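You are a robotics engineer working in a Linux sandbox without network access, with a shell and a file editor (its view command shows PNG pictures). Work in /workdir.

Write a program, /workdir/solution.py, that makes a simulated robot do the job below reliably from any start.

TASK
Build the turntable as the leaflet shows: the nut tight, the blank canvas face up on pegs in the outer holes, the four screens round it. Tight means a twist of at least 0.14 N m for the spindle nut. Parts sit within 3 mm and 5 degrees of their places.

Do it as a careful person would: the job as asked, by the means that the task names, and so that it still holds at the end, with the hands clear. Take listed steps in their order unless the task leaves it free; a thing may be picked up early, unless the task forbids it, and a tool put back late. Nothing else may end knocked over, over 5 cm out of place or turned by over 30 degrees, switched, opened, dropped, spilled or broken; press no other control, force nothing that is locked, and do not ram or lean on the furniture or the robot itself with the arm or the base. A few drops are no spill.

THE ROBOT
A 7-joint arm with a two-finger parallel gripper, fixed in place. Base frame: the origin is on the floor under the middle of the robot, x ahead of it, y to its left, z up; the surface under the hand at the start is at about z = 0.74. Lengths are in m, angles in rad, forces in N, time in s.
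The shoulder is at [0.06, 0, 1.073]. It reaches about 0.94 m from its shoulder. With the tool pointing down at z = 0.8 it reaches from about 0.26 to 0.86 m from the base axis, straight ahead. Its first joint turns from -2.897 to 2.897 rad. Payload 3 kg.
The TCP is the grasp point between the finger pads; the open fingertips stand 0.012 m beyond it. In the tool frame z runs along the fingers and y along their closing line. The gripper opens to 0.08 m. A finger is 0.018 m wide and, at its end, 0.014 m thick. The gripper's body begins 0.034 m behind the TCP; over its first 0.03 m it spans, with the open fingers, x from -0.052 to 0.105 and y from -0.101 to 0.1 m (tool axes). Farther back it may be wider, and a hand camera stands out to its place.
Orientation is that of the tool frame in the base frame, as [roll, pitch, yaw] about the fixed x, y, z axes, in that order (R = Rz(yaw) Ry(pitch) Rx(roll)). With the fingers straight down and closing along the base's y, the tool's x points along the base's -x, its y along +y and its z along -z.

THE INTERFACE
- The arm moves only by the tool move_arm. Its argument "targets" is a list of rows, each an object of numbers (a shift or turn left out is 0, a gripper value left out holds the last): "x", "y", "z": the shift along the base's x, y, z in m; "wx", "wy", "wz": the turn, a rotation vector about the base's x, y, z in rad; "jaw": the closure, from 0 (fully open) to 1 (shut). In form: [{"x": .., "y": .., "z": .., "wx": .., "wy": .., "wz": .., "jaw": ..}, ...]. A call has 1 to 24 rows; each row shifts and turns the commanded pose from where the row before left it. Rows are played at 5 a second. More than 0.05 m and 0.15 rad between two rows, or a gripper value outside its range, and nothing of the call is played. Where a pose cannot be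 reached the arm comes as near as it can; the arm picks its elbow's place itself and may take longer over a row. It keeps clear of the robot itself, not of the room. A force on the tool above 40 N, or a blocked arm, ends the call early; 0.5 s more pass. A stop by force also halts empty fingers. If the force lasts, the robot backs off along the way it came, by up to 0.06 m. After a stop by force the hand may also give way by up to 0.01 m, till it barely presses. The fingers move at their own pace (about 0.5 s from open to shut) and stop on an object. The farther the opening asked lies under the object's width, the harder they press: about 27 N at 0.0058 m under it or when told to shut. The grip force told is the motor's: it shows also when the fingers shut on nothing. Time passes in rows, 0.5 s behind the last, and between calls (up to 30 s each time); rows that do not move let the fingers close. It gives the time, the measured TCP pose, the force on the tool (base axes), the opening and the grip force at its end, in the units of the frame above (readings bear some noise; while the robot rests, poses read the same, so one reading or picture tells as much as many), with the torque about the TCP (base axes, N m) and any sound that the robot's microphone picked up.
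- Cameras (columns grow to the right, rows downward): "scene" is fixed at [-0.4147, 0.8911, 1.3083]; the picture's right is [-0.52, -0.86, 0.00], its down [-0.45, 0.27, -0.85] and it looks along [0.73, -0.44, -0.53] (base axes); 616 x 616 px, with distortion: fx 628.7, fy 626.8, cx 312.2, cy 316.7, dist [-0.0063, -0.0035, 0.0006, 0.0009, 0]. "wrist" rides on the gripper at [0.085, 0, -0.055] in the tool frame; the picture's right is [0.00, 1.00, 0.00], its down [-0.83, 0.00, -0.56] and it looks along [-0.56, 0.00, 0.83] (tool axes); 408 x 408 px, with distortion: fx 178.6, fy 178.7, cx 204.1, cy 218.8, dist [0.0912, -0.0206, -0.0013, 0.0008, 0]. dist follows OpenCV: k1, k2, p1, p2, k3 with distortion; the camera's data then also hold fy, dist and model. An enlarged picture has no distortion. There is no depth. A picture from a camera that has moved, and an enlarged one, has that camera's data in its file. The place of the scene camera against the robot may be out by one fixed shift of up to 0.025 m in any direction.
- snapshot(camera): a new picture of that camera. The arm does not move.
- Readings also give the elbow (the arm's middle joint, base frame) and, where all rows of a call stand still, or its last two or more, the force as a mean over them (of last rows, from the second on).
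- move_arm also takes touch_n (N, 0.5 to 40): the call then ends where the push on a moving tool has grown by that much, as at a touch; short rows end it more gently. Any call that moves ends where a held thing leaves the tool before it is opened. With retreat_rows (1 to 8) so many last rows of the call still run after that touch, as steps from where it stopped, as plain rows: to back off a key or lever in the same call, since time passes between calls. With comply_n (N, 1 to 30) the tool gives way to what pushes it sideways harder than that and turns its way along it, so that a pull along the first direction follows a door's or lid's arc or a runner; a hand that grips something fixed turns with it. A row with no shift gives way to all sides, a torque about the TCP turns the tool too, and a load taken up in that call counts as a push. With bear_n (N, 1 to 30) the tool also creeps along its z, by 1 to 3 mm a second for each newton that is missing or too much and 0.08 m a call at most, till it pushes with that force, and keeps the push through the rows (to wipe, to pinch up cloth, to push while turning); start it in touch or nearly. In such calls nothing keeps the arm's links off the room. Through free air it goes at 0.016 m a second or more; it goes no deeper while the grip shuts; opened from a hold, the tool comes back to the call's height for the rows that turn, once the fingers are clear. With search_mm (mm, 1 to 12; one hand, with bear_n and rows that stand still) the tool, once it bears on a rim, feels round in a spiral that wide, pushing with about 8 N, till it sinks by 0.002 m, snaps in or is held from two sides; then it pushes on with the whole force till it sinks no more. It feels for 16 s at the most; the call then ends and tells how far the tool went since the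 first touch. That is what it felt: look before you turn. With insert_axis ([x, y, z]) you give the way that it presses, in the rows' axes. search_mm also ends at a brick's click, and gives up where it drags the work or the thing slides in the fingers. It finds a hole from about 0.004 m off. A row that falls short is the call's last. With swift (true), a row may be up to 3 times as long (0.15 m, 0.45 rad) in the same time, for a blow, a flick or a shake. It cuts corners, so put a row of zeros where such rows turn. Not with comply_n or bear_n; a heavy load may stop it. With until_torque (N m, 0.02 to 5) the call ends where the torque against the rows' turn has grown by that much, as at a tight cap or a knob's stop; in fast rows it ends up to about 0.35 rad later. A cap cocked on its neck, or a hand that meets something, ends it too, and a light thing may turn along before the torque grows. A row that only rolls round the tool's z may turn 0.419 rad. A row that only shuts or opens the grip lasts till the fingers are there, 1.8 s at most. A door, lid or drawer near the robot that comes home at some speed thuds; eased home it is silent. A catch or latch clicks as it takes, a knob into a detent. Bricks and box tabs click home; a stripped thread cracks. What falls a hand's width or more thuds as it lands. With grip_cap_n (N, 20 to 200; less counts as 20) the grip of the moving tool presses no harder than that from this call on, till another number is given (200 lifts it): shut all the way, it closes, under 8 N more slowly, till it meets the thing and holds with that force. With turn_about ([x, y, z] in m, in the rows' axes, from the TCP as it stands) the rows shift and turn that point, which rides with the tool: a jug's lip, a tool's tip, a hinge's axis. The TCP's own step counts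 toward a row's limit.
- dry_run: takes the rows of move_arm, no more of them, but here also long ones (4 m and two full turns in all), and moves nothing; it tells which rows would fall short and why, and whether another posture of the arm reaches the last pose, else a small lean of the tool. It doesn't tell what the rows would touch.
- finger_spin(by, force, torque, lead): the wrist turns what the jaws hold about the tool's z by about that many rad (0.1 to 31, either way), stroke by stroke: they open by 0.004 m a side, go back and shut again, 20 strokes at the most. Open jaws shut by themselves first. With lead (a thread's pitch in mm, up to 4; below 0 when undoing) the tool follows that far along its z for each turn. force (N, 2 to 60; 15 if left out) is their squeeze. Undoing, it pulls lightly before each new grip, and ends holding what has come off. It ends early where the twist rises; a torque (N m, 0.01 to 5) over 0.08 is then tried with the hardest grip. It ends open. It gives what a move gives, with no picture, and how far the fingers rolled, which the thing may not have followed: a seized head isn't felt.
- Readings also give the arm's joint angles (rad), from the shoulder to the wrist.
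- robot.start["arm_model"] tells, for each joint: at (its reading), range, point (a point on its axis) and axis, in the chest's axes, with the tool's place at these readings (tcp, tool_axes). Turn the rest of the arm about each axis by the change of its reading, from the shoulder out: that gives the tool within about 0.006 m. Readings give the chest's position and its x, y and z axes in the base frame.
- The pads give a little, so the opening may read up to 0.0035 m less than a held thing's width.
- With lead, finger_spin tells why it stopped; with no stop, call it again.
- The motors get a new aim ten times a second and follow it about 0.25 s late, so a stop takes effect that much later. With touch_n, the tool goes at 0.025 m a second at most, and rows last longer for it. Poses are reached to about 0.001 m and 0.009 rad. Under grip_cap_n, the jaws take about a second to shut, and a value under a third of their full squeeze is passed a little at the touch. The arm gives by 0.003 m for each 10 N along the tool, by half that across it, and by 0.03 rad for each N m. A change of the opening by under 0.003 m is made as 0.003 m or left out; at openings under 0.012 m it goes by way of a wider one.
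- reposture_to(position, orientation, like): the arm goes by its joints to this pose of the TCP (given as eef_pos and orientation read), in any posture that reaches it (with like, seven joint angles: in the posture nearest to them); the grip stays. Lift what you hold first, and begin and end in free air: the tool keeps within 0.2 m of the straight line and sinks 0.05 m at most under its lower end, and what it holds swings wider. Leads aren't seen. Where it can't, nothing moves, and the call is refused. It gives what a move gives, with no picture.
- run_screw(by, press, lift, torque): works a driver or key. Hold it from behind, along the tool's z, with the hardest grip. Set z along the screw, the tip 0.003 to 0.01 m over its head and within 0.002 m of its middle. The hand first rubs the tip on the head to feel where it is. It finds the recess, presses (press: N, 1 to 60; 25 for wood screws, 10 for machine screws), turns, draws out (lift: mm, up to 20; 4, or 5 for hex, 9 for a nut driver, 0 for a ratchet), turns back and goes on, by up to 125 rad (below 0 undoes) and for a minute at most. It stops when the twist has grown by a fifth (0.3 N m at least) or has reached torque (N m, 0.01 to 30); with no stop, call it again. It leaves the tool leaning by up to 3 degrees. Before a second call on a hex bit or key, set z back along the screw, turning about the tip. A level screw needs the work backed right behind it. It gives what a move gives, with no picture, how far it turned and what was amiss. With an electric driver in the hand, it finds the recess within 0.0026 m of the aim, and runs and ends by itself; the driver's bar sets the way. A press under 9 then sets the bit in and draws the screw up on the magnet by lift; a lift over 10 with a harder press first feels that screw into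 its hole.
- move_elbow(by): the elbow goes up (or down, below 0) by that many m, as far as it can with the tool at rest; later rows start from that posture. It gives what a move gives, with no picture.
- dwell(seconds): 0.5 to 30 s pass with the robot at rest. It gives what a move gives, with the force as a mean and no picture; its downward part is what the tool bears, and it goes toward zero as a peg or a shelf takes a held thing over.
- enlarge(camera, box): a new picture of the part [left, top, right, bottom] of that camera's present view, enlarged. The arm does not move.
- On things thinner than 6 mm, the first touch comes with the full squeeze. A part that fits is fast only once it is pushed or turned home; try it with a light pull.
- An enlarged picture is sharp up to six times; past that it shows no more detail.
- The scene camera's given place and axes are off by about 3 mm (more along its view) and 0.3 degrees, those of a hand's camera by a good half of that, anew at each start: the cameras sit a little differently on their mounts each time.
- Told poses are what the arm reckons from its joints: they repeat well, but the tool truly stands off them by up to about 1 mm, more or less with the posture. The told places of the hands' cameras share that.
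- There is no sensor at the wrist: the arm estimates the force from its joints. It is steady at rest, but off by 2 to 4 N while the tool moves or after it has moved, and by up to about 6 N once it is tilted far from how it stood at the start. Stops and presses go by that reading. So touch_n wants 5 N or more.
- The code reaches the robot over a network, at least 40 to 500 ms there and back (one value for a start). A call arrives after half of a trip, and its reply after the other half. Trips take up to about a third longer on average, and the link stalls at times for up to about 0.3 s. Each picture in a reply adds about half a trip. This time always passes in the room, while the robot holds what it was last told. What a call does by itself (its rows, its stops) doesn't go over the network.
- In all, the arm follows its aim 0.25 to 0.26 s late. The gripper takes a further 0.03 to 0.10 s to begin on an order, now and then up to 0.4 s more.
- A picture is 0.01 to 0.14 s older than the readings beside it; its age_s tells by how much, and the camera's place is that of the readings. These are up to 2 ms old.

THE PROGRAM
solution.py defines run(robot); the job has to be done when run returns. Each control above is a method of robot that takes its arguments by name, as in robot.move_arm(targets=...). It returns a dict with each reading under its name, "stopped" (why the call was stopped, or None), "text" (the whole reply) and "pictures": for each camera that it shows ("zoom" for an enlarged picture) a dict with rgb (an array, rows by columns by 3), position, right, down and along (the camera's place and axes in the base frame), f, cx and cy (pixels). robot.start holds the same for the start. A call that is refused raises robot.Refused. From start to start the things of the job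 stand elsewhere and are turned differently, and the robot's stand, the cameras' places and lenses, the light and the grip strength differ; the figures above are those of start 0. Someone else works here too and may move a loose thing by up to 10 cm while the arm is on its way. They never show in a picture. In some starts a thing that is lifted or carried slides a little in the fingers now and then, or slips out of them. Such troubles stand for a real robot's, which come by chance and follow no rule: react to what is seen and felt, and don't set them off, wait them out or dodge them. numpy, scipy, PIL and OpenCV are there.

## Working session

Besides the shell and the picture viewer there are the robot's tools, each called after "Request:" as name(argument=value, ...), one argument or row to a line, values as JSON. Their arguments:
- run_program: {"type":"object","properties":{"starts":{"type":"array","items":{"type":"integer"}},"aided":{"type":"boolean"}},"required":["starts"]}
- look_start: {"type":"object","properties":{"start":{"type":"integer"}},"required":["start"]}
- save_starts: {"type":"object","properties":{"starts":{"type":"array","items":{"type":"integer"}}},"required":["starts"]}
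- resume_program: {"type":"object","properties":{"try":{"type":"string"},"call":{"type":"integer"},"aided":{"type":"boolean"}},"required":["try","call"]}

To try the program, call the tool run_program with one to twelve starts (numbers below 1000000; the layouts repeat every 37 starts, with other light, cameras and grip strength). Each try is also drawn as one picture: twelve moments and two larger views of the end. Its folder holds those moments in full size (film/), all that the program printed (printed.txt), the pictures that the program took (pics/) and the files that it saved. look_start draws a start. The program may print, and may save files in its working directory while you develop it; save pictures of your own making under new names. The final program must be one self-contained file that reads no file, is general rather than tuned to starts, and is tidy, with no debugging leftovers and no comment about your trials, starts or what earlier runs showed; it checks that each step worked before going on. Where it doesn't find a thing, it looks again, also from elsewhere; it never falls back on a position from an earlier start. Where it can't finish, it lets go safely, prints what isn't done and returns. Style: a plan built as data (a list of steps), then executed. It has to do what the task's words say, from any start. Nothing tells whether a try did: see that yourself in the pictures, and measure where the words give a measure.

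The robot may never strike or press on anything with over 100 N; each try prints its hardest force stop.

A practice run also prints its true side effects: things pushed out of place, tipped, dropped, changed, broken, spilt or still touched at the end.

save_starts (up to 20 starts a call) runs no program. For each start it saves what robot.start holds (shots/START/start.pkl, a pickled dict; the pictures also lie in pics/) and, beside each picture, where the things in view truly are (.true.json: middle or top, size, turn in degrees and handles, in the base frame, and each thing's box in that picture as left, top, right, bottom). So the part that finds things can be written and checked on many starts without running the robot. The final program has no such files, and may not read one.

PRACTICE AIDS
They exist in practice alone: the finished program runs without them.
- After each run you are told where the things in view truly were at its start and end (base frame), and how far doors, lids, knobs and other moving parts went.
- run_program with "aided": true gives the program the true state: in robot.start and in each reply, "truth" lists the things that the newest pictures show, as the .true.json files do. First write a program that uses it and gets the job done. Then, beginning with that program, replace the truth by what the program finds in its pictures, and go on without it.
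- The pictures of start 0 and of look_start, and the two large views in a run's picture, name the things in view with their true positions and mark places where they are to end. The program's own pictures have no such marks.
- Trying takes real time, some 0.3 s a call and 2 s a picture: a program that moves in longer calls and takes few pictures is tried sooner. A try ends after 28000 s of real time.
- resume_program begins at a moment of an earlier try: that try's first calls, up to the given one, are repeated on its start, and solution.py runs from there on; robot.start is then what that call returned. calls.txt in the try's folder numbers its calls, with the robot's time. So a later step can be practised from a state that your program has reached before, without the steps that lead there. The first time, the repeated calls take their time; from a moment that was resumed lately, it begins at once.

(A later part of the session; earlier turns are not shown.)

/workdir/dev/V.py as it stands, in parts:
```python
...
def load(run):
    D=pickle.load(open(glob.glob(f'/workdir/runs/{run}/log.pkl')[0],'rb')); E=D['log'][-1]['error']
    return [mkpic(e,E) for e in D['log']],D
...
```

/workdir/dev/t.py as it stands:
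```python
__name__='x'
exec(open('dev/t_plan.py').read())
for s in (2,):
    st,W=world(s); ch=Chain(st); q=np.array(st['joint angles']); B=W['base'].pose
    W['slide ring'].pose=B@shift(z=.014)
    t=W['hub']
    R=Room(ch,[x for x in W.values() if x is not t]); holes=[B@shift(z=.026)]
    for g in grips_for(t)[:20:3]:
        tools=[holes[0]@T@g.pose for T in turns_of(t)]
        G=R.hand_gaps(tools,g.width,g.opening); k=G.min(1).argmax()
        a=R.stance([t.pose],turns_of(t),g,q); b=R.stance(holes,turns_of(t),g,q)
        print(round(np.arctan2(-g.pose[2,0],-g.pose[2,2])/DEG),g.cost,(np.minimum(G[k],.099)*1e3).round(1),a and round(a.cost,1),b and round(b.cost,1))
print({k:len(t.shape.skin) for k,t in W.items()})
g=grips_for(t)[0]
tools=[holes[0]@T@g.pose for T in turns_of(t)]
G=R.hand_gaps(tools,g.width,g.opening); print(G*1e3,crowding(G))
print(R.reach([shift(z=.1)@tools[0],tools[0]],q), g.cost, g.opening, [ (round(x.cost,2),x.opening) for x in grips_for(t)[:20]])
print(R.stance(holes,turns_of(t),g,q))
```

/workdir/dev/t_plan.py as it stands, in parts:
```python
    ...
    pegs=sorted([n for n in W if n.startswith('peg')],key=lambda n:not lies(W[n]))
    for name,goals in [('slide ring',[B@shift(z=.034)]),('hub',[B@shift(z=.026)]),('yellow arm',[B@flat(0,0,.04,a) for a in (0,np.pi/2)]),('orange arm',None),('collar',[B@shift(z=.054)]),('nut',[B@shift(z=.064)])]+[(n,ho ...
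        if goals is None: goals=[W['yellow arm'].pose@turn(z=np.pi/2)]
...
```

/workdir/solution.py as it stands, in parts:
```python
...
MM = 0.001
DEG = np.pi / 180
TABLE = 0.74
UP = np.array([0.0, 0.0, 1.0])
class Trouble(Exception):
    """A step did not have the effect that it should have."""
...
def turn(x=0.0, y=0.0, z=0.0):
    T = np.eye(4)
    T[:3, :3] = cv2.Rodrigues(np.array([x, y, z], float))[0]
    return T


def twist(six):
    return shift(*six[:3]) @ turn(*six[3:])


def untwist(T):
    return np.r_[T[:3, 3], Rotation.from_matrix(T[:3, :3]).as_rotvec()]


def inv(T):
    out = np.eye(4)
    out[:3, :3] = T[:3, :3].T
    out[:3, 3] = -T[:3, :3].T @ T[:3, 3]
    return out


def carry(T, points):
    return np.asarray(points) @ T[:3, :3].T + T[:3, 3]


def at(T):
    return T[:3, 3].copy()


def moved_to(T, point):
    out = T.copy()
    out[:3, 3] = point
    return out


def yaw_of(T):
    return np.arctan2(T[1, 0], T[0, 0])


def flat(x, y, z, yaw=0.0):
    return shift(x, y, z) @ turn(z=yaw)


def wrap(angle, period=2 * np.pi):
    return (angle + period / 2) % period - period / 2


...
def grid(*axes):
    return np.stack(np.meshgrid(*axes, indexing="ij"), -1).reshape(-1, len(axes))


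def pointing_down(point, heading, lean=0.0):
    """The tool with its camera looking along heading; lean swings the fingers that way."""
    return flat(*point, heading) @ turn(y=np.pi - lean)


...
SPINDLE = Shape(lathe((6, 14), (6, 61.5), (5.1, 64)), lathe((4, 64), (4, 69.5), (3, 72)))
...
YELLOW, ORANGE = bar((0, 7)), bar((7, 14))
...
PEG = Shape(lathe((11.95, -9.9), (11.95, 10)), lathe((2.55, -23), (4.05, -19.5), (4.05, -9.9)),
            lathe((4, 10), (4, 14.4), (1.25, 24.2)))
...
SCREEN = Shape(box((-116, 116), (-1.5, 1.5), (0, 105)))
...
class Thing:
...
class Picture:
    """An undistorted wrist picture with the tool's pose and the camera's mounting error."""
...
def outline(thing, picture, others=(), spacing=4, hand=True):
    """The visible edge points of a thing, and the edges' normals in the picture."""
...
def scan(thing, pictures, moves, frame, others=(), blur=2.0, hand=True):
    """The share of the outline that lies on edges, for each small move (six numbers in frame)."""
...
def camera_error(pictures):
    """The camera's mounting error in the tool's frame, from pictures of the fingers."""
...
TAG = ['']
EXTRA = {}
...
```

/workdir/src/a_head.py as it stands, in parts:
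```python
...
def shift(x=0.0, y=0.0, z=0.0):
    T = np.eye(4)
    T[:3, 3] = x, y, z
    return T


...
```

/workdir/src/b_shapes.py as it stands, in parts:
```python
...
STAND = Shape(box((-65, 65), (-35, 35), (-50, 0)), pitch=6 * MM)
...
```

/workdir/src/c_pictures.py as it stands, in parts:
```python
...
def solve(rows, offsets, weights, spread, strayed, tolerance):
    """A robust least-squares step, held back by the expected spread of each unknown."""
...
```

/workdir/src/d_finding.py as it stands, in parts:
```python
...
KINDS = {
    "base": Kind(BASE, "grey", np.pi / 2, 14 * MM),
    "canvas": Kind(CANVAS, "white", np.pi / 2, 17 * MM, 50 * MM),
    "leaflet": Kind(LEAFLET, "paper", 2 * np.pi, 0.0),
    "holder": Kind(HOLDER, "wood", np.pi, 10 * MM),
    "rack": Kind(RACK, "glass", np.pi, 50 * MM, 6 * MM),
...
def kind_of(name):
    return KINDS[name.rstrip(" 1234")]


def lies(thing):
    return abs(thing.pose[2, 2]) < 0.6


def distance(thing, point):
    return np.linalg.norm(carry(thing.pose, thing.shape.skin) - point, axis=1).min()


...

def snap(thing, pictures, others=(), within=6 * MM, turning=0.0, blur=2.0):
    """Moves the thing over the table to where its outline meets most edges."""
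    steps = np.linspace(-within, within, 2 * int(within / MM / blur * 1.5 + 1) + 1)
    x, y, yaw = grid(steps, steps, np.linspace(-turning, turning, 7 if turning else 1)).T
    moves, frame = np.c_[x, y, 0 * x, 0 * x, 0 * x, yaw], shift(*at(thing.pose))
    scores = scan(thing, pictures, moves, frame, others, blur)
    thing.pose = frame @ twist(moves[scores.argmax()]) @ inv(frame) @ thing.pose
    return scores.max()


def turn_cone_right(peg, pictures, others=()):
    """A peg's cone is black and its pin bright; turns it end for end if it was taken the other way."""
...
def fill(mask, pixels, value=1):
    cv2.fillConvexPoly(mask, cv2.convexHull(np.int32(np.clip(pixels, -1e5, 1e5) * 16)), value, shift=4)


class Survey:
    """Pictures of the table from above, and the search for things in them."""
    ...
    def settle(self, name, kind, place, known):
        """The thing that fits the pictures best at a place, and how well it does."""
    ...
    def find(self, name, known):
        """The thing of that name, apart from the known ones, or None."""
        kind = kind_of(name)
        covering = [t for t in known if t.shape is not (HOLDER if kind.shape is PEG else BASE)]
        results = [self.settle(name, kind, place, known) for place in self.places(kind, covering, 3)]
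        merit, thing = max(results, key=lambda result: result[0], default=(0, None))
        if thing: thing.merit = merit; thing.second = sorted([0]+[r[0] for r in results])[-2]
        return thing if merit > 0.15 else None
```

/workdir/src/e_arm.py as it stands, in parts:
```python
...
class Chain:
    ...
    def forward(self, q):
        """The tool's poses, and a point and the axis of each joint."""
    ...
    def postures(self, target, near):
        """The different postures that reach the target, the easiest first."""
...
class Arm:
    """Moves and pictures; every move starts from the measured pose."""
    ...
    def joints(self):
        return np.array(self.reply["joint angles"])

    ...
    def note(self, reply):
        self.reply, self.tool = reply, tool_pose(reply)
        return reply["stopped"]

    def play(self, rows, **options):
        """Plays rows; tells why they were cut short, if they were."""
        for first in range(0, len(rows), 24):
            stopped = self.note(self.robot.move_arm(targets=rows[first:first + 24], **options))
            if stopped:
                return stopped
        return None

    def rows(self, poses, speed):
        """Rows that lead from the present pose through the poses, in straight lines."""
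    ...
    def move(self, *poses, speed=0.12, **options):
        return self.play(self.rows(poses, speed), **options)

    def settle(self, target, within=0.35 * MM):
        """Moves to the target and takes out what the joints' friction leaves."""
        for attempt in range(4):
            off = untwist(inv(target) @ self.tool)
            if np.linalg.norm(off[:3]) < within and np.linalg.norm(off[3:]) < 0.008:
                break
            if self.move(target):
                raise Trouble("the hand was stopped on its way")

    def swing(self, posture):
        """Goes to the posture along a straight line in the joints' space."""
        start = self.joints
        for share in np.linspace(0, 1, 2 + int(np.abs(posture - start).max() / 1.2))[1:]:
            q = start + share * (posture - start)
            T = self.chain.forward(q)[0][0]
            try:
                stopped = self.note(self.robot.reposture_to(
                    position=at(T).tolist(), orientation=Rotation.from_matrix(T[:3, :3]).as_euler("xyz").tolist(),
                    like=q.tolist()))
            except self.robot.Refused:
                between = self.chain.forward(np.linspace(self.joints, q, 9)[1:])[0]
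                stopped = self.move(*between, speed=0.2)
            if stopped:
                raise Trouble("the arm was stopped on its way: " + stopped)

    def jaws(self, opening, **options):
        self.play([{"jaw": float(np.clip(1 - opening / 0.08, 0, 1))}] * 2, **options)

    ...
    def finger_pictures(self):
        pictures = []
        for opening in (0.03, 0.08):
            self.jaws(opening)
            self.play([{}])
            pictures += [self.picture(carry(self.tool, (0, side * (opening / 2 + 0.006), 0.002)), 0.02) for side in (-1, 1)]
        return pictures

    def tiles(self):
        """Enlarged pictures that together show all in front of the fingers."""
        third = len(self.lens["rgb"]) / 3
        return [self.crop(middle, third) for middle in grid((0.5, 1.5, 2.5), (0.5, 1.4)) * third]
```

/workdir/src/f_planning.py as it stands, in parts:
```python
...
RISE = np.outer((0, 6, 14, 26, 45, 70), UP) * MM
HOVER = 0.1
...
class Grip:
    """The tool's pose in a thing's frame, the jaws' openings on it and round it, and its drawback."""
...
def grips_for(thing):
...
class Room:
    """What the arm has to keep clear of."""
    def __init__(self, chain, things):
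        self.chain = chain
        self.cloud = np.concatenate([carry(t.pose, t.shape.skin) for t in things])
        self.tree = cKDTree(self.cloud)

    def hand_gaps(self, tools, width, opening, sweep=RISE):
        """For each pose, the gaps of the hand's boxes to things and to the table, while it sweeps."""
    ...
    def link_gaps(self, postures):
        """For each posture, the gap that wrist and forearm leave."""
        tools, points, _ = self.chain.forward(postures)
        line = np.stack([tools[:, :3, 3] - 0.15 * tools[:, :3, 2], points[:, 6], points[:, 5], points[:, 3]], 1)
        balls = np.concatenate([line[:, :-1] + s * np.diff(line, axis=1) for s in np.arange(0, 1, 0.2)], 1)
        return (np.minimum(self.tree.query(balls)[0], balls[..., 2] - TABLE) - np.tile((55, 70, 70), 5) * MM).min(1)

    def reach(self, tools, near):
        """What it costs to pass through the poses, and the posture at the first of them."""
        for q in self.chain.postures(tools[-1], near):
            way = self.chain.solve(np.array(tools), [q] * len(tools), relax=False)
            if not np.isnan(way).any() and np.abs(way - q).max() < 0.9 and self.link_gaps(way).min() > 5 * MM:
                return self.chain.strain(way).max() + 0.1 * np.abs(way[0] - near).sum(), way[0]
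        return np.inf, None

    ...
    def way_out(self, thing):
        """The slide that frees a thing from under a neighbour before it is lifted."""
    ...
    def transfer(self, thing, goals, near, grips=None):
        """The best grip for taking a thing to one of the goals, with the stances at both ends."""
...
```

```bash
cd /workdir && cat >> dev/t.py <<'EOF'
print(tools[0]); qs=ch.postures(tools[0],q); print(qs)
for x in qs:
    way=ch.solve(np.array([shift(z=.1)@tools[0],tools[0]]),[x]*2,relax=False); print(way, R.link_gaps(way))
print(ch.forward(q)[1], ch.forward(q)[0])
EOF
python dev/t.py | tail -24
```

```text
{'base': 8360, 'slide ring': 701, 'hub': 1680, 'yellow arm': 2316, 'orange arm': 2320, 'collar': 335, 'peg 1': 516, 'peg 2': 516, 'peg 3': 516, 'peg 4': 516, 'canvas': 2784, 'screen 1': 3202, 'screen 2': 3202, 'screen 3': 3202, 'screen 4': 3202, 'nut': 467, 'holder': 3884, 'stand': 1374, 'leaflet': 2764, 'spindle': 336}
[[10.66   29.9    32.9     6.     29.5677 45.5256 59.521  67.8508]
 [10.66   29.9912 32.9912  6.     29.6253 45.5256 63.1738 80.4006]
 [10.66   29.9    32.9     6.     29.5677 45.4678 63.092  80.4006]
 [10.66   29.9912 32.9912  6.     29.5677 45.5256 63.1738 80.4595]] [0.2222 0.2222 0.2222 0.2222]
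(inf, None) 0.0 0.0698 [(np.float64(0.0), np.float64(0.0698)), (np.float64(0.0), np.float64(0.0698)), (np.float64(0.0), np.float64(0.0698)), (np.float64(0.0), np.float64(0.0698)), (np.float64(0.0), np.float64(0.0698)), (np.float64(0.0), np.float64(0.0698)), (np.float64(0.63), np.float64(0.0698)), (np.float64(0.63), np.float64(0.0698)), (np.float64(0.63), np.float64(0.0698)), (np.float64(0.63), np.float64(0.0698)), (np.float64(0.63), np.float64(0.0698)), (np.float64(0.63), np.float64(0.0698)), (np.float64(0.63), np.float64(0.0698)), (np.float64(0.63), np.float64(0.0698)), (np.float64(0.63), np.float64(0.0698)), (np.float64(0.63), np.float64(0.0698)), (np.float64(0.63), np.float64(0.0698)), (np.float64(0.63), np.float64(0.0698)), (np.float64(1.15), np.float64(0.0698)), (np.float64(1.15), np.float64(0.0698))]
None
[[-0.6947  0.7193  0.      0.458 ]
 [ 0.7193  0.6947 -0.      0.461 ]
 [-0.      0.     -1.      0.785 ]
 [ 0.      0.      0.      1.    ]]
[array([ 1.3803,  0.7269, -0.5214,  1.9396,  0.5933,  0.6323,  1.2802])]
[[ 1.4836  0.5329 -0.6583  1.9758  0.455   0.7836  1.366 ]
 [ 1.3803  0.7269 -0.5214  1.9396  0.5933  0.6323  1.2802]] [0.103 0.003]
[[[ 0.06   -0.0001  1.0729]
  [ 0.06   -0.0001  1.0729]
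  [-0.1421  0.0105  1.3157]
  [-0.0792  0.0017  1.3683]
  [ 0.3027 -0.034   1.284 ]
  [ 0.3027 -0.034   1.284 ]
  [ 0.3906 -0.0413  1.1772]]] [[[-1.     -0.003   0.0012  0.3908]
  [-0.003   1.      0.0018 -0.0412]
  [-0.0012  0.0018 -1.      1.0772]
  [ 0.      0.      0.      1.    ]]]
```

```bash
cd /workdir && python - <<'EOF'
s=open('src/f_planning.py').read()
s=s.replace("np.stack([tools[:, :3, 3] - 0.15 * tools[:, :3, 2], points[:, 6], points[:, 5], points[:, 3]], 1)","np.stack([*[tools[:, :3, 3] - back * tools[:, :3, 2] for back in (0.14, 0.22)], points[:, 5], points[:, 3]], 1)")
s=s.replace("(55, 70, 70)","(50, 60, 65)")
open('src/f_planning.py','w').write(s)
EOF
python - <<'EOF'
import pickle,numpy as np
for s in (0,2,4): print(np.array(pickle.load(open(f'/workdir/shots/{s}/start.pkl','rb'))['arm_model']['range']).T)
EOF
export OMP_NUM_THREADS=1 OPENBLAS_NUM_THREADS=1;  python dev/t_plan.py $(seq 0 2 36) > /tmp/a.txt & python dev/t_plan.py $(seq 1 2 36) > /tmp/b.txt; wait; sort -n /tmp/a.txt /tmp/b.txt
```

```text
[[-2.86234 -1.72788 -2.86234  0.10472 -2.86234 -0.57596 -3.64774]
 [ 2.86234  1.72788  2.86234  3.03687  2.86234  3.12414  2.07694]]
[[-2.86234 -1.72788 -2.86234  0.10472 -2.86234 -0.57596 -3.64774]
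 [ 2.86234  1.72788  2.86234  3.03687  2.86234  3.12414  2.07694]]
[[-2.86234 -1.72788 -2.86234  0.10472 -2.86234 -0.57596 -3.64774]
 [ 2.86234  1.72788  2.86234  3.03687  2.86234  3.12414  2.07694]]
0 26s pegL NONE(r=0.73) | peg -12d 0.5/2.1
1 24s pegL -62d 1.0/2.6 | scr 12d 3.2/0.6
2 29s hub 22d 0.6/0.4
3 19s sli -22d 2.4/0.2 slide15 | pegL NONE(r=0.72)
4 27s col 12d 0.6/3.2
5 25s pegL -62d 0.5/2.7
6 25s 
7 29s hub 12d 0.7/0.6 | peg 12d 0.4/2.3
8 24s 
9 35s sli -22d 0.7/0.3 | col -12d 2.0/3.1 | peg 12d 1.2/2.3
10 29s sli -12d 0.5/0.4 | peg -12d 0.3/2.1 | peg 12d 0.4/2.3
11 29s scr 12d 3.2/0.6
12 27s scr -12d 3.2/0.3
13 31s peg -42d 0.8/2.3 slide10 | scr -12d 0.4/1.4
14 27s peg 12d 0.2/2.1 | scr 12d 3.3/0.6
15 25s scr 22dn 4.6/0.4 | scr 12d 2.3/0.4 | scr 12dn 2.6/0.6
16 23s peg 12d 0.3/2.2
17 26s 
18 19s pegL NONE(r=0.68) | scr 12d 3.3/0.6
19 32s 
20 36s yel -12d 0.4/0.5 | peg 12d 1.4/2.2 | peg 12d 0.4/2.2
21 25s scr 12dn 1.8/0.5
22 31s pegL 50d 0.5/2.6 | peg -12d 0.7/2.1
23 24s scr 12dn 2.0/0.4
24 37s 
25 27s yel -12d 0.9/0.5 | ora 0d 0.2/0.6 slide10 | pegL 50d 2.1/2.6 | scr 12d 3.2/0.6
26 27s peg 12d 0.4/2.5
27 26s sli -12d 0.3/0.3 slide10 | yel 0dn 1.3/0.3 | col 12d 0.9/3.4 | pegL -62dn 1.5/2.7
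28 24s peg 12d 0.7/2.7 | scr -12dn 1.8/0.3
29 22s pegL -68d 4.0/2.7
30 24s peg 22d 0.3/2.7 | scr 12dn 2.0/0.5
31 28s ora 12d 0.5/0.4 | peg -42d 1.5/2.6
32 18s pegL -68dn 9.2/2.7 | pegL NONE(r=0.76)
33 20s 
34 24s peg 12d 0.9/2.2
35 30s yel -12d 0.7/0.5
36 31s 
```

```bash
cd /workdir && python - <<'EOF'
s=open('src/d_finding.py').read()
s=s.replace('''    steps = np.linspace(-within, within, 2 * int(within / MM / blur * 1.5 + 1) + 1)
''','''    steps = search_steps(thing, pictures, within, blur)
''').replace('''def snap(''','''def search_steps(thing, pictures, within, blur):
    pixel = min((np.linalg.norm(at(thing.pose) - p.eye) / p.f for p in pictures), default=1)
    return np.linspace(-within, within, 2 * min(int(within / (pixel * blur)) + 1, 20) + 1)


def snap(''')
s=s.replace('''        merit, thing = max(results, key=lambda result: result[0], default=(0, None))
        if thing: thing.merit = merit; thing.second = sorted([0]+[r[0] for r in results])[-2]
''','''        results = [(merit, thing) for merit, thing in results if not any(
            t.shape is thing.shape and np.linalg.norm(at(t.pose) - at(thing.pose)) < 18 * MM for t in known)]
        merit, thing = max(results, key=lambda result: result[0], default=(0, None))
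        if thing: thing.merit = merit
''')
s+='''
    def free_spots(self, things, shoulder):
        """Places on the table within easy reach, those with most room round them first."""
        free = self.table.copy()
        for thing in things:
            fill(free, (carry(thing.pose, thing.shape.corners)[:, 1::-1] - self.CORNER[::-1]) / self.CELL, 0)
        room = np.minimum(cv2.distanceTransform(free, cv2.DIST_L2, 5) * self.CELL, 0.12).ravel()
        points = self.CORNER + self.CELL * grid(*map(np.arange, self.SIZE))
        radius = np.linalg.norm(points - shoulder[:2], axis=1)
        room *= (radius > 0.33) & (radius < 0.72)
        while room.max() > 0.035:
            yield points[room.argmax()]
            room[np.linalg.norm(points - points[room.argmax()], axis=1) < 0.06] = 0
'''
open('src/d_finding.py','w').write(s)

s=open('src/f_planning.py').read()
s=s.replace('''    def reach(self''','''    def passes(self, postures, opening, load):
        """Whether the arm can go through the postures with its load (points in the tool's frame)."""
        tools = self.chain.forward(postures)[0]
        points = np.concatenate([carry(tool, load) for tool in tools])
        gaps = (self.tree.query(points)[0], points[:, 2] - TABLE, self.link_gaps(postures),
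                self.hand_gaps(tools, 0, opening, RISE[:1]))
        return min(gap.min(initial=1) for gap in gaps) > 18 * MM

    def reach(self''')
s=s.replace("np.concatenate([carry(t.pose, t.shape.skin) for t in things])","np.concatenate([np.zeros((1, 3)), *[carry(t.pose, t.shape.skin) for t in things]])")
open('src/f_planning.py','w').write(s)

s=open('src/e_arm.py').read()
s=s.replace("return self.play(self.rows(poses, speed), **options)","return self.play([*self.rows(poses, speed), {}], **options)")
s=s.replace('''    def settle(self, target, within=0.35 * MM):
        """Moves to the target and takes out what the joints' friction leaves."""
        for attempt in range(4):
            off = untwist(inv(target) @ self.tool)
            if np.linalg.norm(off[:3]) < within and np.linalg.norm(off[3:]) < 0.008:
                break
            if self.move(target):
                raise Trouble("the hand was stopped on its way")
''','''    def go(self, target, within=3 * MM, **options):
        """Moves through free air to the target, and takes out what the joints' friction leaves."""
        for _ in range(4):
            off = untwist(inv(target) @ self.tool)
            if np.linalg.norm(off[:3]) < within and np.linalg.norm(off[3:]) < 0.006 + 6 * within:
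                return
            stopped = self.move(target, **options)
            if stopped:
                raise Trouble("the hand was " + stopped)
        if np.linalg.norm(off[:3]) > 4 * MM:
            raise Trouble("the hand does not get to its place")
''')
s=s.replace('''                raise Trouble("the arm was stopped on its way: " + stopped)
''','''                raise Trouble("the arm was " + stopped)
''')
open('src/e_arm.py','w').write(s)
EOF
cat > src/g_handling.py <<'EOF'


# ---------------------------------------------------------------- looking, taking and putting

FINE = 0.35 * MM
PEGS = [f"peg {k}" for k in (1, 2, 3, 4)]
SCREENS = [f"screen {k}" for k in (1, 2, 3, 4)]
PARTS = ["yellow arm", "orange arm", "hub", "slide ring", "nut", "collar", *PEGS]


@dataclass
class Load:
    """What the hand holds: the grip as last seen, and where the thing was taken from."""
    thing: Thing
    grip: Grip
    source: np.ndarray


def corners(thing):
    return carry(thing.pose, thing.shape.corners)


def differ(a, b, period, within=8 * MM):
    """Whether two poses of a thing differ by more than a survey can tell."""
    turned = abs(wrap(yaw_of(a) - yaw_of(b), period)) if period else np.linalg.norm(a[:3, 2] - b[:3, 2])
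    return np.linalg.norm(at(a) - at(b)) > within or turned > 8 * DEG


class Worker:
    """Knows where things are, and moves them."""

    def __init__(self, robot):
        self.arm = Arm(robot)
        self.things, self.mounted = {}, []
        self.load = self.survey = None

    def others(self, *apart):
        return [t for t in self.things.values() if t not in apart]

    def around(self, thing, within=0.12):
        return [t for t in self.others(thing) if t.shape is not SCREEN and distance(t, at(thing.pose)) < within]

    def room(self, *apart):
        return Room(self.arm.chain, self.others(*apart))

    def travel(self, posture):
        """Goes to a posture, as low as the things on the way allow."""
        arm, load = self.arm, self.load
        room = self.room(load and load.thing)
        points = carry(inv(load.grip.pose), load.thing.shape.skin[::5]) if load else np.zeros((1, 3))
        ends = np.array([arm.joints, posture])
        tools, raised = arm.chain.forward(ends)[0], ends
        for level in tools[:, 2, 3].min() + np.arange(0, 0.3, 0.03):
            higher = arm.chain.solve(np.array([shift(z=max(level - T[2, 3], 0)) @ T for T in tools]), raised, relax=False)
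            raised = np.where(np.isnan(higher), raised, higher)
            if room.passes(np.linspace(*raised, 4 + int(np.ptp(raised, axis=0).max() * 12)), arm.width, points):
                break
        else:
            raise Trouble("there is no free way for the arm")
        arm.go(moved_to(arm.tool, at(arm.tool) + at(arm.chain.forward(raised[0])[0][0]) - at(tools[0])))
        arm.swing(raised[1])
        arm.go(tools[1], 10 * MM)

    def visit(self, *tools):
        """Goes to the easiest of the tool's poses."""
        room = self.room()
        free = [T for T, gaps in zip(tools, room.hand_gaps(tools, 0, 0.08)) if gaps.min() > 20 * MM]
        cost, posture = min((room.reach([T], self.arm.joints) for T in free), key=lambda r: r[0], default=(0, None))
        if posture is None:
            raise Trouble("the hand cannot get to where it would look from")
        self.travel(posture)
        self.arm.play([{}])

    def look_over_table(self, offset=0.0):
        """Finds all that is not yet mounted; offset turns the views to look from elsewhere."""
        pictures, azimuths = [], np.array([95, 52, 9, -34]) * DEG + offset
        for azimuth in azimuths[::1 if self.arm.joints[0] > 0.5 else -1]:
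            above = moved_to(flat(0, 0, 0, azimuth), (*self.arm.chain.shoulder[:2], TABLE + 0.455))
            self.visit(pointing_down(carry(above, (0.45, 0, 0)), azimuth))
            pictures += self.arm.tiles()
        self.survey = Survey(pictures)
        before, base = dict(self.things), self.survey.find("base", [])
        if base is None:
            raise Trouble("the base is not found")
        if "base" not in self.things:
            self.things["base"], self.things["spindle"] = base, Thing("spindle", SPINDLE, base.pose)
            self.mounted = ["base", "spindle"]
        elif differ(base.pose, before["base"].pose, np.pi / 2):
            yaw = yaw_of(before["base"].pose)
            self.shift_all(self.mounted, flat(*at(base.pose), yaw + wrap(yaw_of(base.pose) - yaw, np.pi / 2))
                           @ inv(before["base"].pose))
        names = [name for name in ("canvas", *PARTS) if name not in self.mounted]
        names[1:1] = [name for name in ("leaflet", "holder", "rack") if name not in self.things]
        self.things = {name: t for name, t in self.things.items() if name not in names}
        for name in sorted(names, key=lambda name: list(KINDS).index(name.rstrip(" 1234"))):
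            thing = self.survey.find(name, self.others())
            if thing:
                same = [t.pose for t in before.values()
                        if t.shape is thing.shape and not differ(t.pose, thing.pose, kind_of(name).period, 6 * MM)]
                self.things[name] = Thing(name, thing.shape, [*same, thing.pose][0])
        if "canvas" in self.things and "stand" not in self.things:
            self.things["stand"] = Thing("stand", STAND, self.stand_pose())

    def stand_pose(self):
        """The stand under the canvas has its long side across the way from the base."""
        canvas = self.things["canvas"].pose
        x, y, _ = carry(inv(canvas), at(self.things["base"].pose))
        return canvas @ turn(z=np.pi / 2 * (abs(x) > abs(y)))

    def shift_all(self, names, change):
        for name in names:
            self.things[name].pose = change @ self.things[name].pose

    def locate(self, thing, pictures, spread, within=0.0, group=(), least=0.3):
        """Measures a thing in close pictures; the things named in group go along with it."""
        trial, others = Thing(thing.name, thing.shape, thing.pose), self.around(thing)
        if within:
            snap(trial, pictures[-1:], others, within, 3 * DEG * (spread[5] > 0.05), blur=3.5)
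        if fit(trial, pictures, spread, others) < least:
            raise Trouble(f"the {thing.name} is not where it was")
        self.shift_all({thing.name, *group}, trial.pose @ inv(thing.pose))

    def check_neighbours(self, thing):
        """Makes sure that the loose things round a thing still lie where they were seen."""
        near = [t for t in self.around(thing, 0.17) if t.name in PARTS and t.name not in self.mounted]
        picture = near and self.arm.picture(np.concatenate([corners(t) for t in near]))
        for other in near:
            points, _ = outline(other, Picture.__call__ if False else picture, self.around(other))
            if len(points) > max(25, 0.6 * len(outline(other, picture, hand=False)[0])):
                self.locate(other, [picture], on_table(kind_of(other.name).period or lies(other)), 6 * MM, least=0.22)

    def take(self, thing, grip, stance):
        """Looks at the thing closely, grips it and lifts it."""
        arm, pictures = self.arm, []
        thing.pose = stance.pose
        arm.jaws(grip.opening)
        self.travel(stance.posture)
        self.check_neighbours(thing)
        for height, within in ((HOVER, 8 * MM), (0.045, 2 * MM)):
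            arm.go(shift(z=height) @ thing.pose @ grip.pose, 10 * MM)
            pictures.append(arm.picture(corners(thing), 4 * MM + within))
            self.locate(thing, pictures, on_table(kind_of(thing.name).period or lies(thing)), within)
        if thing.shape is PEG and lies(thing):
            turn_cone_right(thing, pictures, self.around(thing))
            if thing.pose[:3, 2] @ stance.pose[:3, 2] < 0:
                raise Trouble("the peg lies the other way round")
        self.grasp(thing, grip)

    def grasp(self, thing, grip):
        arm, room = self.arm, self.room(thing)
        tool, slide = thing.pose @ grip.pose, room.way_out(thing)
        if room.hand_gaps([tool], grip.width, grip.opening).min() < 0.3 * MM:
            raise Trouble(f"there is no room for the fingers at the {thing.name}")
        arm.go(shift(z=np.ptp(corners(thing)[:, 2]).clip(0.015, 0.03)) @ tool, FINE)
        arm.go(tool, FINE, speed=0.03, touch_n=8)
        arm.jaws(0, grip_cap_n=40)
        if not -5 * MM < arm.width - grip.width < 2 * MM:
            raise Trouble(f"the fingers did not get the {thing.name}")
        self.load = Load(thing, Grip(inv(thing.pose) @ arm.tool, grip.width, grip.opening), thing.pose)
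        if slide.any():
            arm.go(shift(*slide + 0.7 * MM * UP) @ arm.tool, MM, speed=0.02)
        arm.go(shift(z=0.03) @ arm.tool, speed=0.05)

    def see_load(self):
        """Measures how the thing sits in the fingers, where it may have slid."""
        arm, thing, grip = self.arm, self.load.thing, self.load.grip
        if arm.width < grip.width - 6 * MM:
            raise Trouble(f"the {thing.name} has left the fingers")
        picture = arm.picture(carry(arm.tool @ inv(grip.pose), thing.shape.corners))
        thing.pose = picture.tool @ inv(grip.pose)
        pads, steps = picture.tool @ shift(z=3 * MM), search_steps(thing, [picture], 12 * MM, 4)
        moves, options = np.zeros((len(steps) ** 2, 6)), []
        moves[:, [0, 2]] = grid(steps, steps)
        for angle in np.arange(-24, 25, 3) * DEG:
            turned = Thing(thing.name, thing.shape, pads @ turn(y=angle) @ inv(pads) @ thing.pose)
            scores = scan(turned, [picture], moves, pads, blur=4) * (1 - 0.5 * abs(angle) - 10 * np.abs(moves).sum(1))
            options.append((scores.max(), pads @ twist(moves[scores.argmax()]) @ inv(pads) @ turned.pose))
        thing.pose = max(options, key=lambda option: option[0])[1]
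        if fit(thing, [picture], np.array([1.5 * MM, 0.5 * MM, 1.5 * MM, 0.01, 0.04, 0.01]), axes=pads) < 0.25:
            raise Trouble(f"the {thing.name} is not seen in the fingers")
        grip.pose = inv(thing.pose) @ picture.tool

    def bring(self, stance, entry, aim=None):
        """Carries the load to just above its entry into a seat; returns the seat's pose.

        aim measures the seat in the pictures so far and returns its pose.
        """
        arm, load, seat, pictures = self.arm, self.load, stance.pose, []
        self.travel(stance.posture)
        for height in (entry + 0.04, entry + 0.01):
            arm.go(shift(z=height) @ seat @ load.grip.pose, MM)
            self.see_load()
            seat = aim(pictures) if aim else seat
        if self.room(load.thing).hand_gaps([seat @ load.grip.pose], load.grip.width, load.grip.opening).min() < 0.1 * MM:
            print('gaps', self.room(load.thing).hand_gaps([seat @ load.grip.pose], load.grip.width, load.grip.opening) * 1e3)
        arm.go(shift(z=entry + 3 * MM) @ seat @ load.grip.pose, FINE)
        return seat

    def lower(self, seat, beyond=2.5 * MM, force=7):
        """Lowers the load till it touches; returns how far above the seat that is."""
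        arm, grip = self.arm, self.load.grip
        stopped = arm.move(shift(z=-beyond) @ seat @ grip.pose, speed=0.02, touch_n=force)
        if arm.width < grip.width - 6 * MM:
            raise Trouble("the hand was " + str(stopped))
        return (arm.tool @ inv(grip.pose))[2, 3] - seat[2, 3]

    def release(self, rest):
        """Opens the fingers and backs off upward; rest is where the thing should then be."""
        arm, load = self.arm, self.load
        arm.jaws(load.grip.opening)
        load.thing.pose, self.load = rest, None
        arm.go(shift(z=0.02) @ arm.tool, speed=0.05)
        arm.go(shift(z=0.035) @ arm.tool)

    def set_down(self, stance):
        """Puts the load on the table, or back where it came from."""
        seat = self.bring(stance, 0.02)
        self.lower(seat, force=6)
        self.release(seat)

    def move_aside(self, thing, suits):
        """Lays a thing on a free spot from which it can go on, as told by suits."""
        room, pose = self.room(thing), thing.pose
        level = TABLE + (12 * MM if lies(thing) else kind_of(thing.name).foot)
        yaws = np.arange(0, 2 * np.pi, np.pi / 4) if lies(thing) or thing.shape in (YELLOW, ORANGE) else [0]
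        for spot in itertools.islice(self.survey.free_spots(self.others(thing), self.arm.chain.shoulder), 6):
            for yaw in sorted(yaws, key=lambda yaw: abs(wrap(yaw))):
                goal = moved_to(turn(z=yaw) @ pose, (*spot, level))
                laid = Thing(thing.name, thing.shape, goal)
                skin = carry(goal, thing.shape.skin)
                if room.tree.query(skin)[0].min() > 15 * MM and self.survey.on_table(skin) and suits(laid):
                    plan = room.transfer(thing, [goal], self.arm.joints)
                    if plan:
                        self.take(thing, *plan[:2])
                        self.set_down(plan[2])
                        return True
        return False

    def fetch(self, thing, goals, grips=None):
        """Takes a thing so that it can go to one of the goals; returns the stance there."""
        def plan_for(candidate, *apart):
            return self.room(thing, *apart).transfer(candidate, goals, self.arm.joints, grips)

        for _ in range(3):
            plan = plan_for(thing)
            if plan:
                self.take(thing, *plan[:2])
                return plan[2]
            loose = [t for t in self.around(thing) if t.name in PARTS and t.name not in self.mounted]
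            loose.sort(key=lambda t: distance(t, at(thing.pose)))
            can_take = self.room(thing).transfer(thing, [thing.pose], self.arm.joints)
            if not (can_take and self.move_aside(thing, plan_for)
                    or any(self.move_aside(other, lambda laid: distance(laid, at(thing.pose)) > 0.08) for other in loose)):
                break
        raise Trouble(f"there is no way to take the {thing.name}")
EOF
sed -i 's/outline(other, Picture.__call__ if False else picture, /outline(other, picture, /' src/g_handling.py
cat >> src/d_finding.py <<'EOF'

    def on_table(self, points):
        cells = np.clip(np.int32((points[:, :2] - self.CORNER) / self.CELL), 0, np.subtract(self.SIZE, 1))
        return cv2.erode(self.table, np.ones((9, 9)))[tuple(cells.T)].all()
EOF
cat > src/h_building.py <<'EOF'


# ---------------------------------------------------------------- the turntable

SPINDLE_TOP = 72 * MM


class Builder(Worker):
    """The steps of the leaflet."""

    def need(self, name):
        if name not in self.things:
            raise Trouble(f"the {name} is not found")
        return self.things[name]

    def prepare(self):
        """Measures how the camera sits on the hand, then finds the parts."""
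        self.arm.error, share = camera_error(self.arm.finger_pictures())
        if share < 0.25:
            self.arm.go(shift(z=0.05) @ self.arm.tool @ turn(z=0.5))
            raise Trouble("the fingers are not seen clearly")
        self.look_over_table()

    def measure_base(self):
        base, pictures = self.need("base"), []
        headings = yaw_of(base.pose) + np.arange(4) * np.pi / 2
        self.visit(*[pointing_down(at(base.pose) + 0.19 * UP, heading) for heading in headings])
        pictures = [self.arm.picture(carry(base.pose, post) + 0.03 * UP, 0.045) for post in grid(*[(-0.12, 0.12)] * 2, (0,))]
        self.locate(base, pictures, on_table(), 0, self.mounted, least=0.2)

    def spindle_aim(self, seat):
        """Measures the spindle anew, for a seat on it."""
        spindle = self.things["spindle"]
        relative = inv(spindle.pose) @ seat

        def aim(pictures):
            pictures.append(self.arm.picture(carry(spindle.pose, [(0, 0, 0.04), (0, 0, SPINDLE_TOP)]), 14 * MM))
            self.locate(spindle, pictures, np.r_[1.5 * MM, 1.5 * MM, 0.4 * MM, 0, 0, 0],
                        3 * MM * (len(pictures) == 1), self.mounted, least=0.2)
            return spindle.pose @ relative
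        return aim

    def seat(self, stance, entry, aim, beyond=2.5 * MM):
        """Lowers the load into its seat, with new looks and more feeling if it is held up."""
        for attempt in range(3):
            seat = self.bring(stance, entry, aim)
            left = self.lower(seat, beyond)
            if left > 2 * MM:
                left = self.lower(seat, beyond, force=12)
            if left < 2 * MM:
                return seat
            self.arm.go(shift(z=entry + 0.02 - left) @ self.arm.tool, speed=0.04)
        raise Trouble(f"the {self.load.thing.name} does not go home")

    def confirm(self, thing, within=2.2 * MM):
        """Checks that a thing sits where it was put, and counts it as mounted."""
        wanted = thing.pose
        spread = np.r_[0.7 * MM, 0.7 * MM, 2 * MM, 0.02, 0.02, 0.04 * bool(kind_of(thing.name).period)]
        self.locate(thing, [self.arm.picture(corners(thing))], spread, least=0.25)
        off = untwist(inv(wanted) @ thing.pose)
        if np.linalg.norm(off[:3]) > within or np.linalg.norm(off[3:]) > 4 * DEG:
            raise Trouble(f"the {thing.name} does not sit right")
        thing.pose = wanted @ turn(z=off[5])
        self.mounted.append(thing.name)

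    def thread_on(self, name, height, like="base", quarters=(0,), drop=0.0):
        """Puts a part on the spindle, at a height over the table, turned by quarters from another."""
        thing, axle = self.need(name), self.things["spindle"].pose
        yaw = yaw_of(self.things[like].pose)
        goals = [flat(*at(axle) + (height + drop) * UP, yaw + k * np.pi / 2) for k in quarters]
        stance = self.fetch(thing, goals)
        seat = self.seat(stance, SPINDLE_TOP - height - drop, self.spindle_aim(stance.pose), 0 if drop else 2.5 * MM)
        self.release(shift(z=-drop) @ seat)
        self.confirm(thing)

    def tighten_nut(self, torque):
        arm, nut, axle = self.arm, self.need("nut"), self.things["spindle"].pose
        upright = [grip for grip in grips_for(nut) if grip.pose[2, 2] < -0.9999]
        stance = self.fetch(nut, [axle @ shift(z=SPINDLE_TOP - MM)], upright)
        seat = self.seat(stance, MM, self.spindle_aim(stance.pose))
        self.load = None
        for _ in range(6):
            stopped = arm.note(arm.robot.finger_spin(by=20, force=15, torque=torque, lead=1.25))
            if stopped and "torque asked" in stopped:
                break
        else:
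            raise Trouble("the nut does not get tight")
        nut.pose = seat @ shift(z=-7 * MM)
        arm.go(shift(z=0.045) @ arm.tool)
        self.confirm(nut)

    def holes(self):
        """The outer holes of the cross that have no peg yet, as the arm and the peg's pose there."""
        seats = [(self.things[name], shift(x, 0, 24 * MM)) for name in ("yellow arm", "orange arm") for x in (-0.08, 0.08)]
        pegs = [at(self.things[name].pose) for name in PEGS if name in self.mounted]
        return [(bar, hole) for bar, hole in seats if all(np.linalg.norm(at(bar.pose @ hole) - peg) > 0.03 for peg in pegs)]

    def turning(self):
        return [name for name in self.mounted if name not in ("base", "spindle", "nut", *SCREENS)]

    def insert_peg(self):
        holes = self.holes()
        goals = [bar.pose @ hole for bar, hole in holes]
        pegs = [self.things[name] for name in PEGS if name in self.things and name not in self.mounted]
        if not pegs:
            raise Trouble("no loose peg is found")
        pegs.sort(key=lambda peg: not lies(peg))
        plans = ((peg, self.room(peg).transfer(peg, goals, self.arm.joints)) for peg in pegs)
        peg = next((peg for peg, plan in plans if plan and plan[1].cost < 4), pegs[0])
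        stance = self.fetch(peg, goals)
        bar, hole = holes[stance.goal]
        relative = inv(bar.pose) @ stance.pose

        def aim(pictures):
            pictures.append(self.arm.picture(carry(bar.pose @ hole, (0, 0, -0.015)), 0.035))
            self.locate(bar, pictures, np.r_[1.5 * MM, 1.5 * MM, 0.4 * MM, 0, 0, 0.03],
                        3 * MM * (len(pictures) == 1), self.turning(), least=0.25)
            return bar.pose @ relative

        self.release(self.seat(stance, 13 * MM, aim))
        self.confirm(peg)

    def recover(self, attempt):
        """Frees the hand and looks over the table again."""
        if self.load and self.arm.width > self.load.grip.width - 6 * MM:
            raise SystemExit('holding')
        self.load = None
        self.arm.go(shift(z=0.06) @ self.arm.tool, speed=0.05)
        if self.things:
            self.look_over_table(attempt * 12 * DEG)
EOF
cat > src/z_run.py <<'EOF'


PLAN = [
    ("find the parts", Builder.prepare, {}),
    ("measure the base", Builder.measure_base, {}),
    ("slide ring on the spindle", Builder.thread_on, dict(name="slide ring", height=14 * MM, drop=19 * MM)),
    ("hub on the ring", Builder.thread_on, dict(name="hub", height=26 * MM)),
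    ("yellow arm in the hub", Builder.thread_on, dict(name="yellow arm", height=40 * MM, like="hub", quarters=(0, 1))),
    ("orange arm across it", Builder.thread_on, dict(name="orange arm", height=40 * MM, like="yellow arm", quarters=(1,))),
    ("collar on the cross", Builder.thread_on, dict(name="collar", height=54 * MM)),
    ("nut tight", Builder.tighten_nut, dict(torque=0.2)),
    *[(f"peg {k} in an outer hole", Builder.insert_peg, {}) for k in (1, 2, 3, 4)],
]
ATTEMPTS = 4


def run(robot):
    builder = Builder(robot)
    for index, (title, step, arguments) in enumerate(PLAN):
        for attempt in range(ATTEMPTS):
            try:
                if attempt:
                    builder.recover(attempt - 1)
                step(builder, **arguments)
                break
            except Trouble as trouble:
                print(f"{title}: {trouble}")
        else:
            print("Not done: " + "; ".join(title for title, _, _ in PLAN[index:]))
            return
EOF
cat > dev/hook.py <<'EOF'


# ---- development hook
import pickle, time, traceback, sys
LOG = []; FITS = []; TAG = ['']; EXTRA = {}; TRACE = []; LAST = {}
def trace(*a): TRACE.append(f"{LAST.get('t',0):6.1f} c{LAST.get('n',0)} " + ' '.join(str(x) for x in a))
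class Spy:
    def __init__(s, r): s.r = r; s.start = r.start; s.Refused = r.Refused
    def __getattr__(s, n):
        def call(**k):
            r = getattr(s.r, n)(**k); LAST['n'] = LAST.get('n', 0) + 1; LAST['t'] = r.get('time_s', LAST.get('t', 0))
            if r.get('truth'): LAST['truth'] = r['truth']
            odd = {a: b for a, b in r.items() if b and a not in ('time_s','eef_pos','orientation','force','torque','width','finger_force','joint angles','elbow','chest position','chest axes','text','pictures','truth','mean force','mean torque')}
            if odd: trace('   ', n, odd, 'tcp', np.round(r.get('eef_pos', 0), 4), 'F', r.get('force'), 'w', r.get('width'))
            return r
        return call
_crop = Arm.crop
def _logged(self, middle, size):
    p = _crop(self, middle, size); p.n = len(LOG); p.truth = LAST.get('truth')
    LOG.append(dict(rgb=cv2.imencode('.png', np.uint8(p.rgb))[1], f=p.f, centre=p.centre, tool=p.tool, mount=p.mount, opening=p.opening, error=self.error, q=self.joints, tag=TAG[0], truth=p.truth))
    return p
Arm.crop = _logged
_fit = fit
def fit(thing, pictures, spread, others=(), axes=None, **k):
    before = thing.pose; sh = _fit(thing, pictures, spread, others, axes, **k)
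    who = sys._getframe(1).f_code.co_name
    if who != 'settle':
        who = sys._getframe(2).f_code.co_name if who == 'locate' else who
        W = LAST['b'].things.get(thing.name); ref = W.pose if W is not None and W is not thing else before
        if who == 'see_load': ref = pictures[-1].tool @ inv(LAST['b'].load.grip.pose)
        F = moved_to(axes if axes is not None else np.eye(4), at(ref)); d = untwist(inv(F) @ thing.pose @ inv(ref) @ F)
        tr = ''
        if pictures[-1].truth:
            c = carry(thing.pose, (thing.shape.corners.min(0) + thing.shape.corners.max(0)) / 2)
            t = min(pictures[-1].truth, key=lambda t: np.linalg.norm(c - t['centre']))
            if thing.name != 'spindle': tr = f"| true-est {((t['centre'] - c) * 1e3).round(1)} tilt {t['tilt']}"
        trace(f'{who} {thing.name} p{pictures[-1].n} sh {sh:.2f} d', (d[:3] * 1e3).round(1), (d[3:] / DEG).round(1), 'at', at(thing.pose).round(4), tr)
        FITS.append(dict(who=who, name=thing.name, pose=thing.pose, ref=ref, pics=[p.n for p in pictures], share=sh, others=[(t.name, t.pose) for t in others]))
    return sh
def _wrap(cls, name, after=None):
    f = getattr(cls, name)
    def g(self, *a, **k):
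        LAST['b'] = self; TAG[0] = name
        try: r = f(self, *a, **k)
        except Trouble as e: trace('!!', name, e); raise
        if after: trace(name, after(self, r, *a, **k))
        return r
    setattr(cls, name, g)
_wrap(Worker, '__init__')
_wrap(Worker, 'look_over_table', lambda b, r, *a: ' '.join(f"{n}{'(L)' * int(lies(t))}{at(t.pose)[:2].round(3)}" for n, t in b.things.items() if n not in b.mounted))
_wrap(Worker, 'lower', lambda b, r, *a, **k: f'left {r*1e3:.1f}')
_wrap(Worker, 'take', lambda b, r, t, g, s: f'{t.name} lean {np.arctan2(-g.pose[2,0],-g.pose[2,2])/DEG:.0f} cost {s.cost:.1f} w {b.arm.width}')
for _n in ('travel', 'release', 'move_aside'): _wrap(Worker, _n)
_run = run
def run(robot):
    np.set_printoptions(precision=4, suppress=True, linewidth=170)
    t0 = time.process_time()
    try: _run(Spy(robot))
    except BaseException: trace(traceback.format_exc()); print(traceback.format_exc()[-600:])
    finally:
        trace('cpu', time.process_time() - t0)
        b = LAST['b']
        pickle.dump(dict(log=LOG, fits=FITS, things=[(n, t.pose) for n, t in b.things.items()], mounted=b.mounted, **EXTRA), open('log.pkl', 'wb')); open('trace.txt', 'w').write('\n'.join(TRACE) + '\n')
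EOF
cat > dev/build.sh <<'EOF'
cd /workdir; cat src/[a-y]_*.py ${1:-src/z_run.py} dev/hook.py > solution.py; python -m py_compile solution.py && python -m pyflakes solution.py 2>/dev/null; wc -l solution.py
EOF
sh dev/build.sh
```

```text
1426 solution.py
```

Request:
run_program(
  starts=[20,17],
  aided=true,
)

```text
start 20: the program ran to its end; ended at 204 s after 174 calls; force stops 0; side effects: spin low is still touched; picture: runs/017_start20/film.png
truly, at the start (base frame, m): turntable base middle [0.273, 0.405, 0.776], turned -45.0 degrees; slide ring middle [0.41, 0.265, 0.746], turned -64.0 degrees; hub middle [0.672, 0.39, 0.756], turned 34.0 degrees; yellow arm middle [0.456, 0.154, 0.747], turned 52.0 degrees; orange arm middle [0.65, 0.067, 0.747], turned -129.0 degrees; brass collar middle [0.509, 0.116, 0.744], turned -138.0 degrees; canvas peg middle [0.345, 0.147, 0.763], turned -21.0 degrees; canvas peg middle [0.586, 0.447, 0.763], turned -16.0 degrees; canvas peg middle [0.495, -0.003, 0.763], turned -29.0 degrees; canvas peg middle [0.71, 0.226, 0.763], turned -43.0 degrees; blank canvas middle [0.108, 0.596, 0.798], turned -45.0 degrees; splash screen middle [-0.043, 0.747, 0.799], turned 45.0 degrees; splash screen middle [-0.02, 0.725, 0.799], turned 45.0 degrees; splash screen middle [0.004, 0.701, 0.799], turned 45.0 degrees; splash screen middle [0.025, 0.68, 0.799], turned 45.0 degrees; spindle nut middle [0.528, 0.042, 0.748], turned -176.0 degrees
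truly, at the end (base frame, m): turntable base middle [0.273, 0.405, 0.776], turned -45.0 degrees; slide ring middle [0.273, 0.405, 0.76], turned -140.0 degrees; hub middle [0.273, 0.405, 0.782], turned -45.0 degrees; yellow arm middle [0.274, 0.405, 0.859], turned 135.0 degrees; orange arm middle [0.65, 0.067, 0.747], turned -129.0 degrees; brass collar middle [0.509, 0.116, 0.744], turned -138.0 degrees; canvas peg middle [0.345, 0.147, 0.763], turned -21.0 degrees; canvas peg middle [0.586, 0.447, 0.763], turned -16.0 degrees; canvas peg middle [0.495, -0.003, 0.763], turned -29.0 degrees; canvas peg middle [0.71, 0.226, 0.763], turned -43.0 degrees; blank canvas middle [0.108, 0.596, 0.798], turned -45.0 degrees; splash screen middle [-0.043, 0.747, 0.799], turned 45.0 degrees; splash screen middle [-0.02, 0.725, 0.799], turned 45.0 degrees; splash screen middle [0.004, 0.701, 0.799], turned 45.0 degrees; splash screen middle [0.025, 0.68, 0.799], turned 45.0 degrees; spindle nut middle [0.528, 0.042, 0.748], turned -176.0 degrees
slide ring on the spindle: the slide ring is not where it was
yellow arm in the hub: the spindle is not where it was
Traceback (most recent call last):
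  File "solution.py", line 1421, in run
    try: _run(Spy(robot))
         ~~~~^^^^^^^^^^^^
  File "solution.py", line 1356, in run
    builder.recover(attempt - 1)
    ~~~~~~~~~~~~~~~^^^^^^^^^^^^^
  File "solution.py", line 1329, in recover
    raise SystemExit('holding')
SystemExit: holding

start 17: the program ran to its end; ended at 166 s after 140 calls; force stops 0; side effects: spin low is still touched; picture: runs/017_start17/film.png
truly, at the start (base frame, m): turntable base middle [0.32, 0.391, 0.776], turned -45.0 degrees; slide ring middle [0.616, 0.114, 0.746], turned 165.0 degrees; hub middle [0.673, 0.336, 0.756], turned 61.0 degrees; yellow arm middle [0.453, 0.177, 0.747], turned 42.0 degrees; orange arm middle [0.674, -0.004, 0.747], turned 36.0 degrees; brass collar middle [0.388, 0.214, 0.744], turned 88.0 degrees; canvas peg middle [0.497, 0.311, 0.763], turned -13.0 degrees; canvas peg middle [0.595, 0.265, 0.772], turned -45.0 degrees; canvas peg middle [0.574, 0.194, 0.763], turned 100.0 degrees; canvas peg middle [0.493, 0.093, 0.763], turned -165.0 degrees; blank canvas middle [0.144, 0.561, 0.798], turned -45.0 degrees; splash screen middle [-0.008, 0.712, 0.799], turned 45.0 degrees; splash screen middle [0.015, 0.689, 0.799], turned 45.0 degrees; splash screen middle [0.039, 0.665, 0.799], turned 45.0 degrees; splash screen middle [0.06, 0.644, 0.799], turned 45.0 degrees; spindle nut middle [0.542, 0.022, 0.748], turned 163.0 degrees
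truly, at the end (base frame, m): turntable base middle [0.32, 0.391, 0.776], turned -45.0 degrees; slide ring middle [0.32, 0.391, 0.76], turned -149.0 degrees; hub middle [0.32, 0.391, 0.782], turned 45.0 degrees; yellow arm middle [0.32, 0.39, 0.859], turned 45.0 degrees; orange arm middle [0.674, -0.004, 0.747], turned 36.0 degrees; brass collar middle [0.388, 0.214, 0.744], turned 88.0 degrees; canvas peg middle [0.497, 0.311, 0.763], turned -13.0 degrees; canvas peg middle [0.595, 0.265, 0.772], turned -45.0 degrees; canvas peg middle [0.574, 0.194, 0.763], turned 100.0 degrees; canvas peg middle [0.493, 0.093, 0.763], turned -165.0 degrees; blank canvas middle [0.144, 0.561, 0.798], turned -45.0 degrees; splash screen middle [-0.008, 0.712, 0.799], turned 45.0 degrees; splash screen middle [0.015, 0.689, 0.799], turned 45.0 degrees; splash screen middle [0.039, 0.665, 0.799], turned 45.0 degrees; splash screen middle [0.06, 0.644, 0.799], turned 45.0 degrees; spindle nut middle [0.542, 0.022, 0.748], turned 163.0 degrees
yellow arm in the hub: the spindle is not where it was
Traceback (most recent call last):
  File "solution.py", line 1421, in run
    try: _run(Spy(robot))
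         ~~~~^^^^^^^^^^^^
  File "solution.py", line 1356, in run
    builder.recover(attempt - 1)
    ~~~~~~~~~~~~~~~^^^^^^^^^^^^^
  File "solution.py", line 1329, in recover
    raise SystemExit('holding')
SystemExit: holding
```

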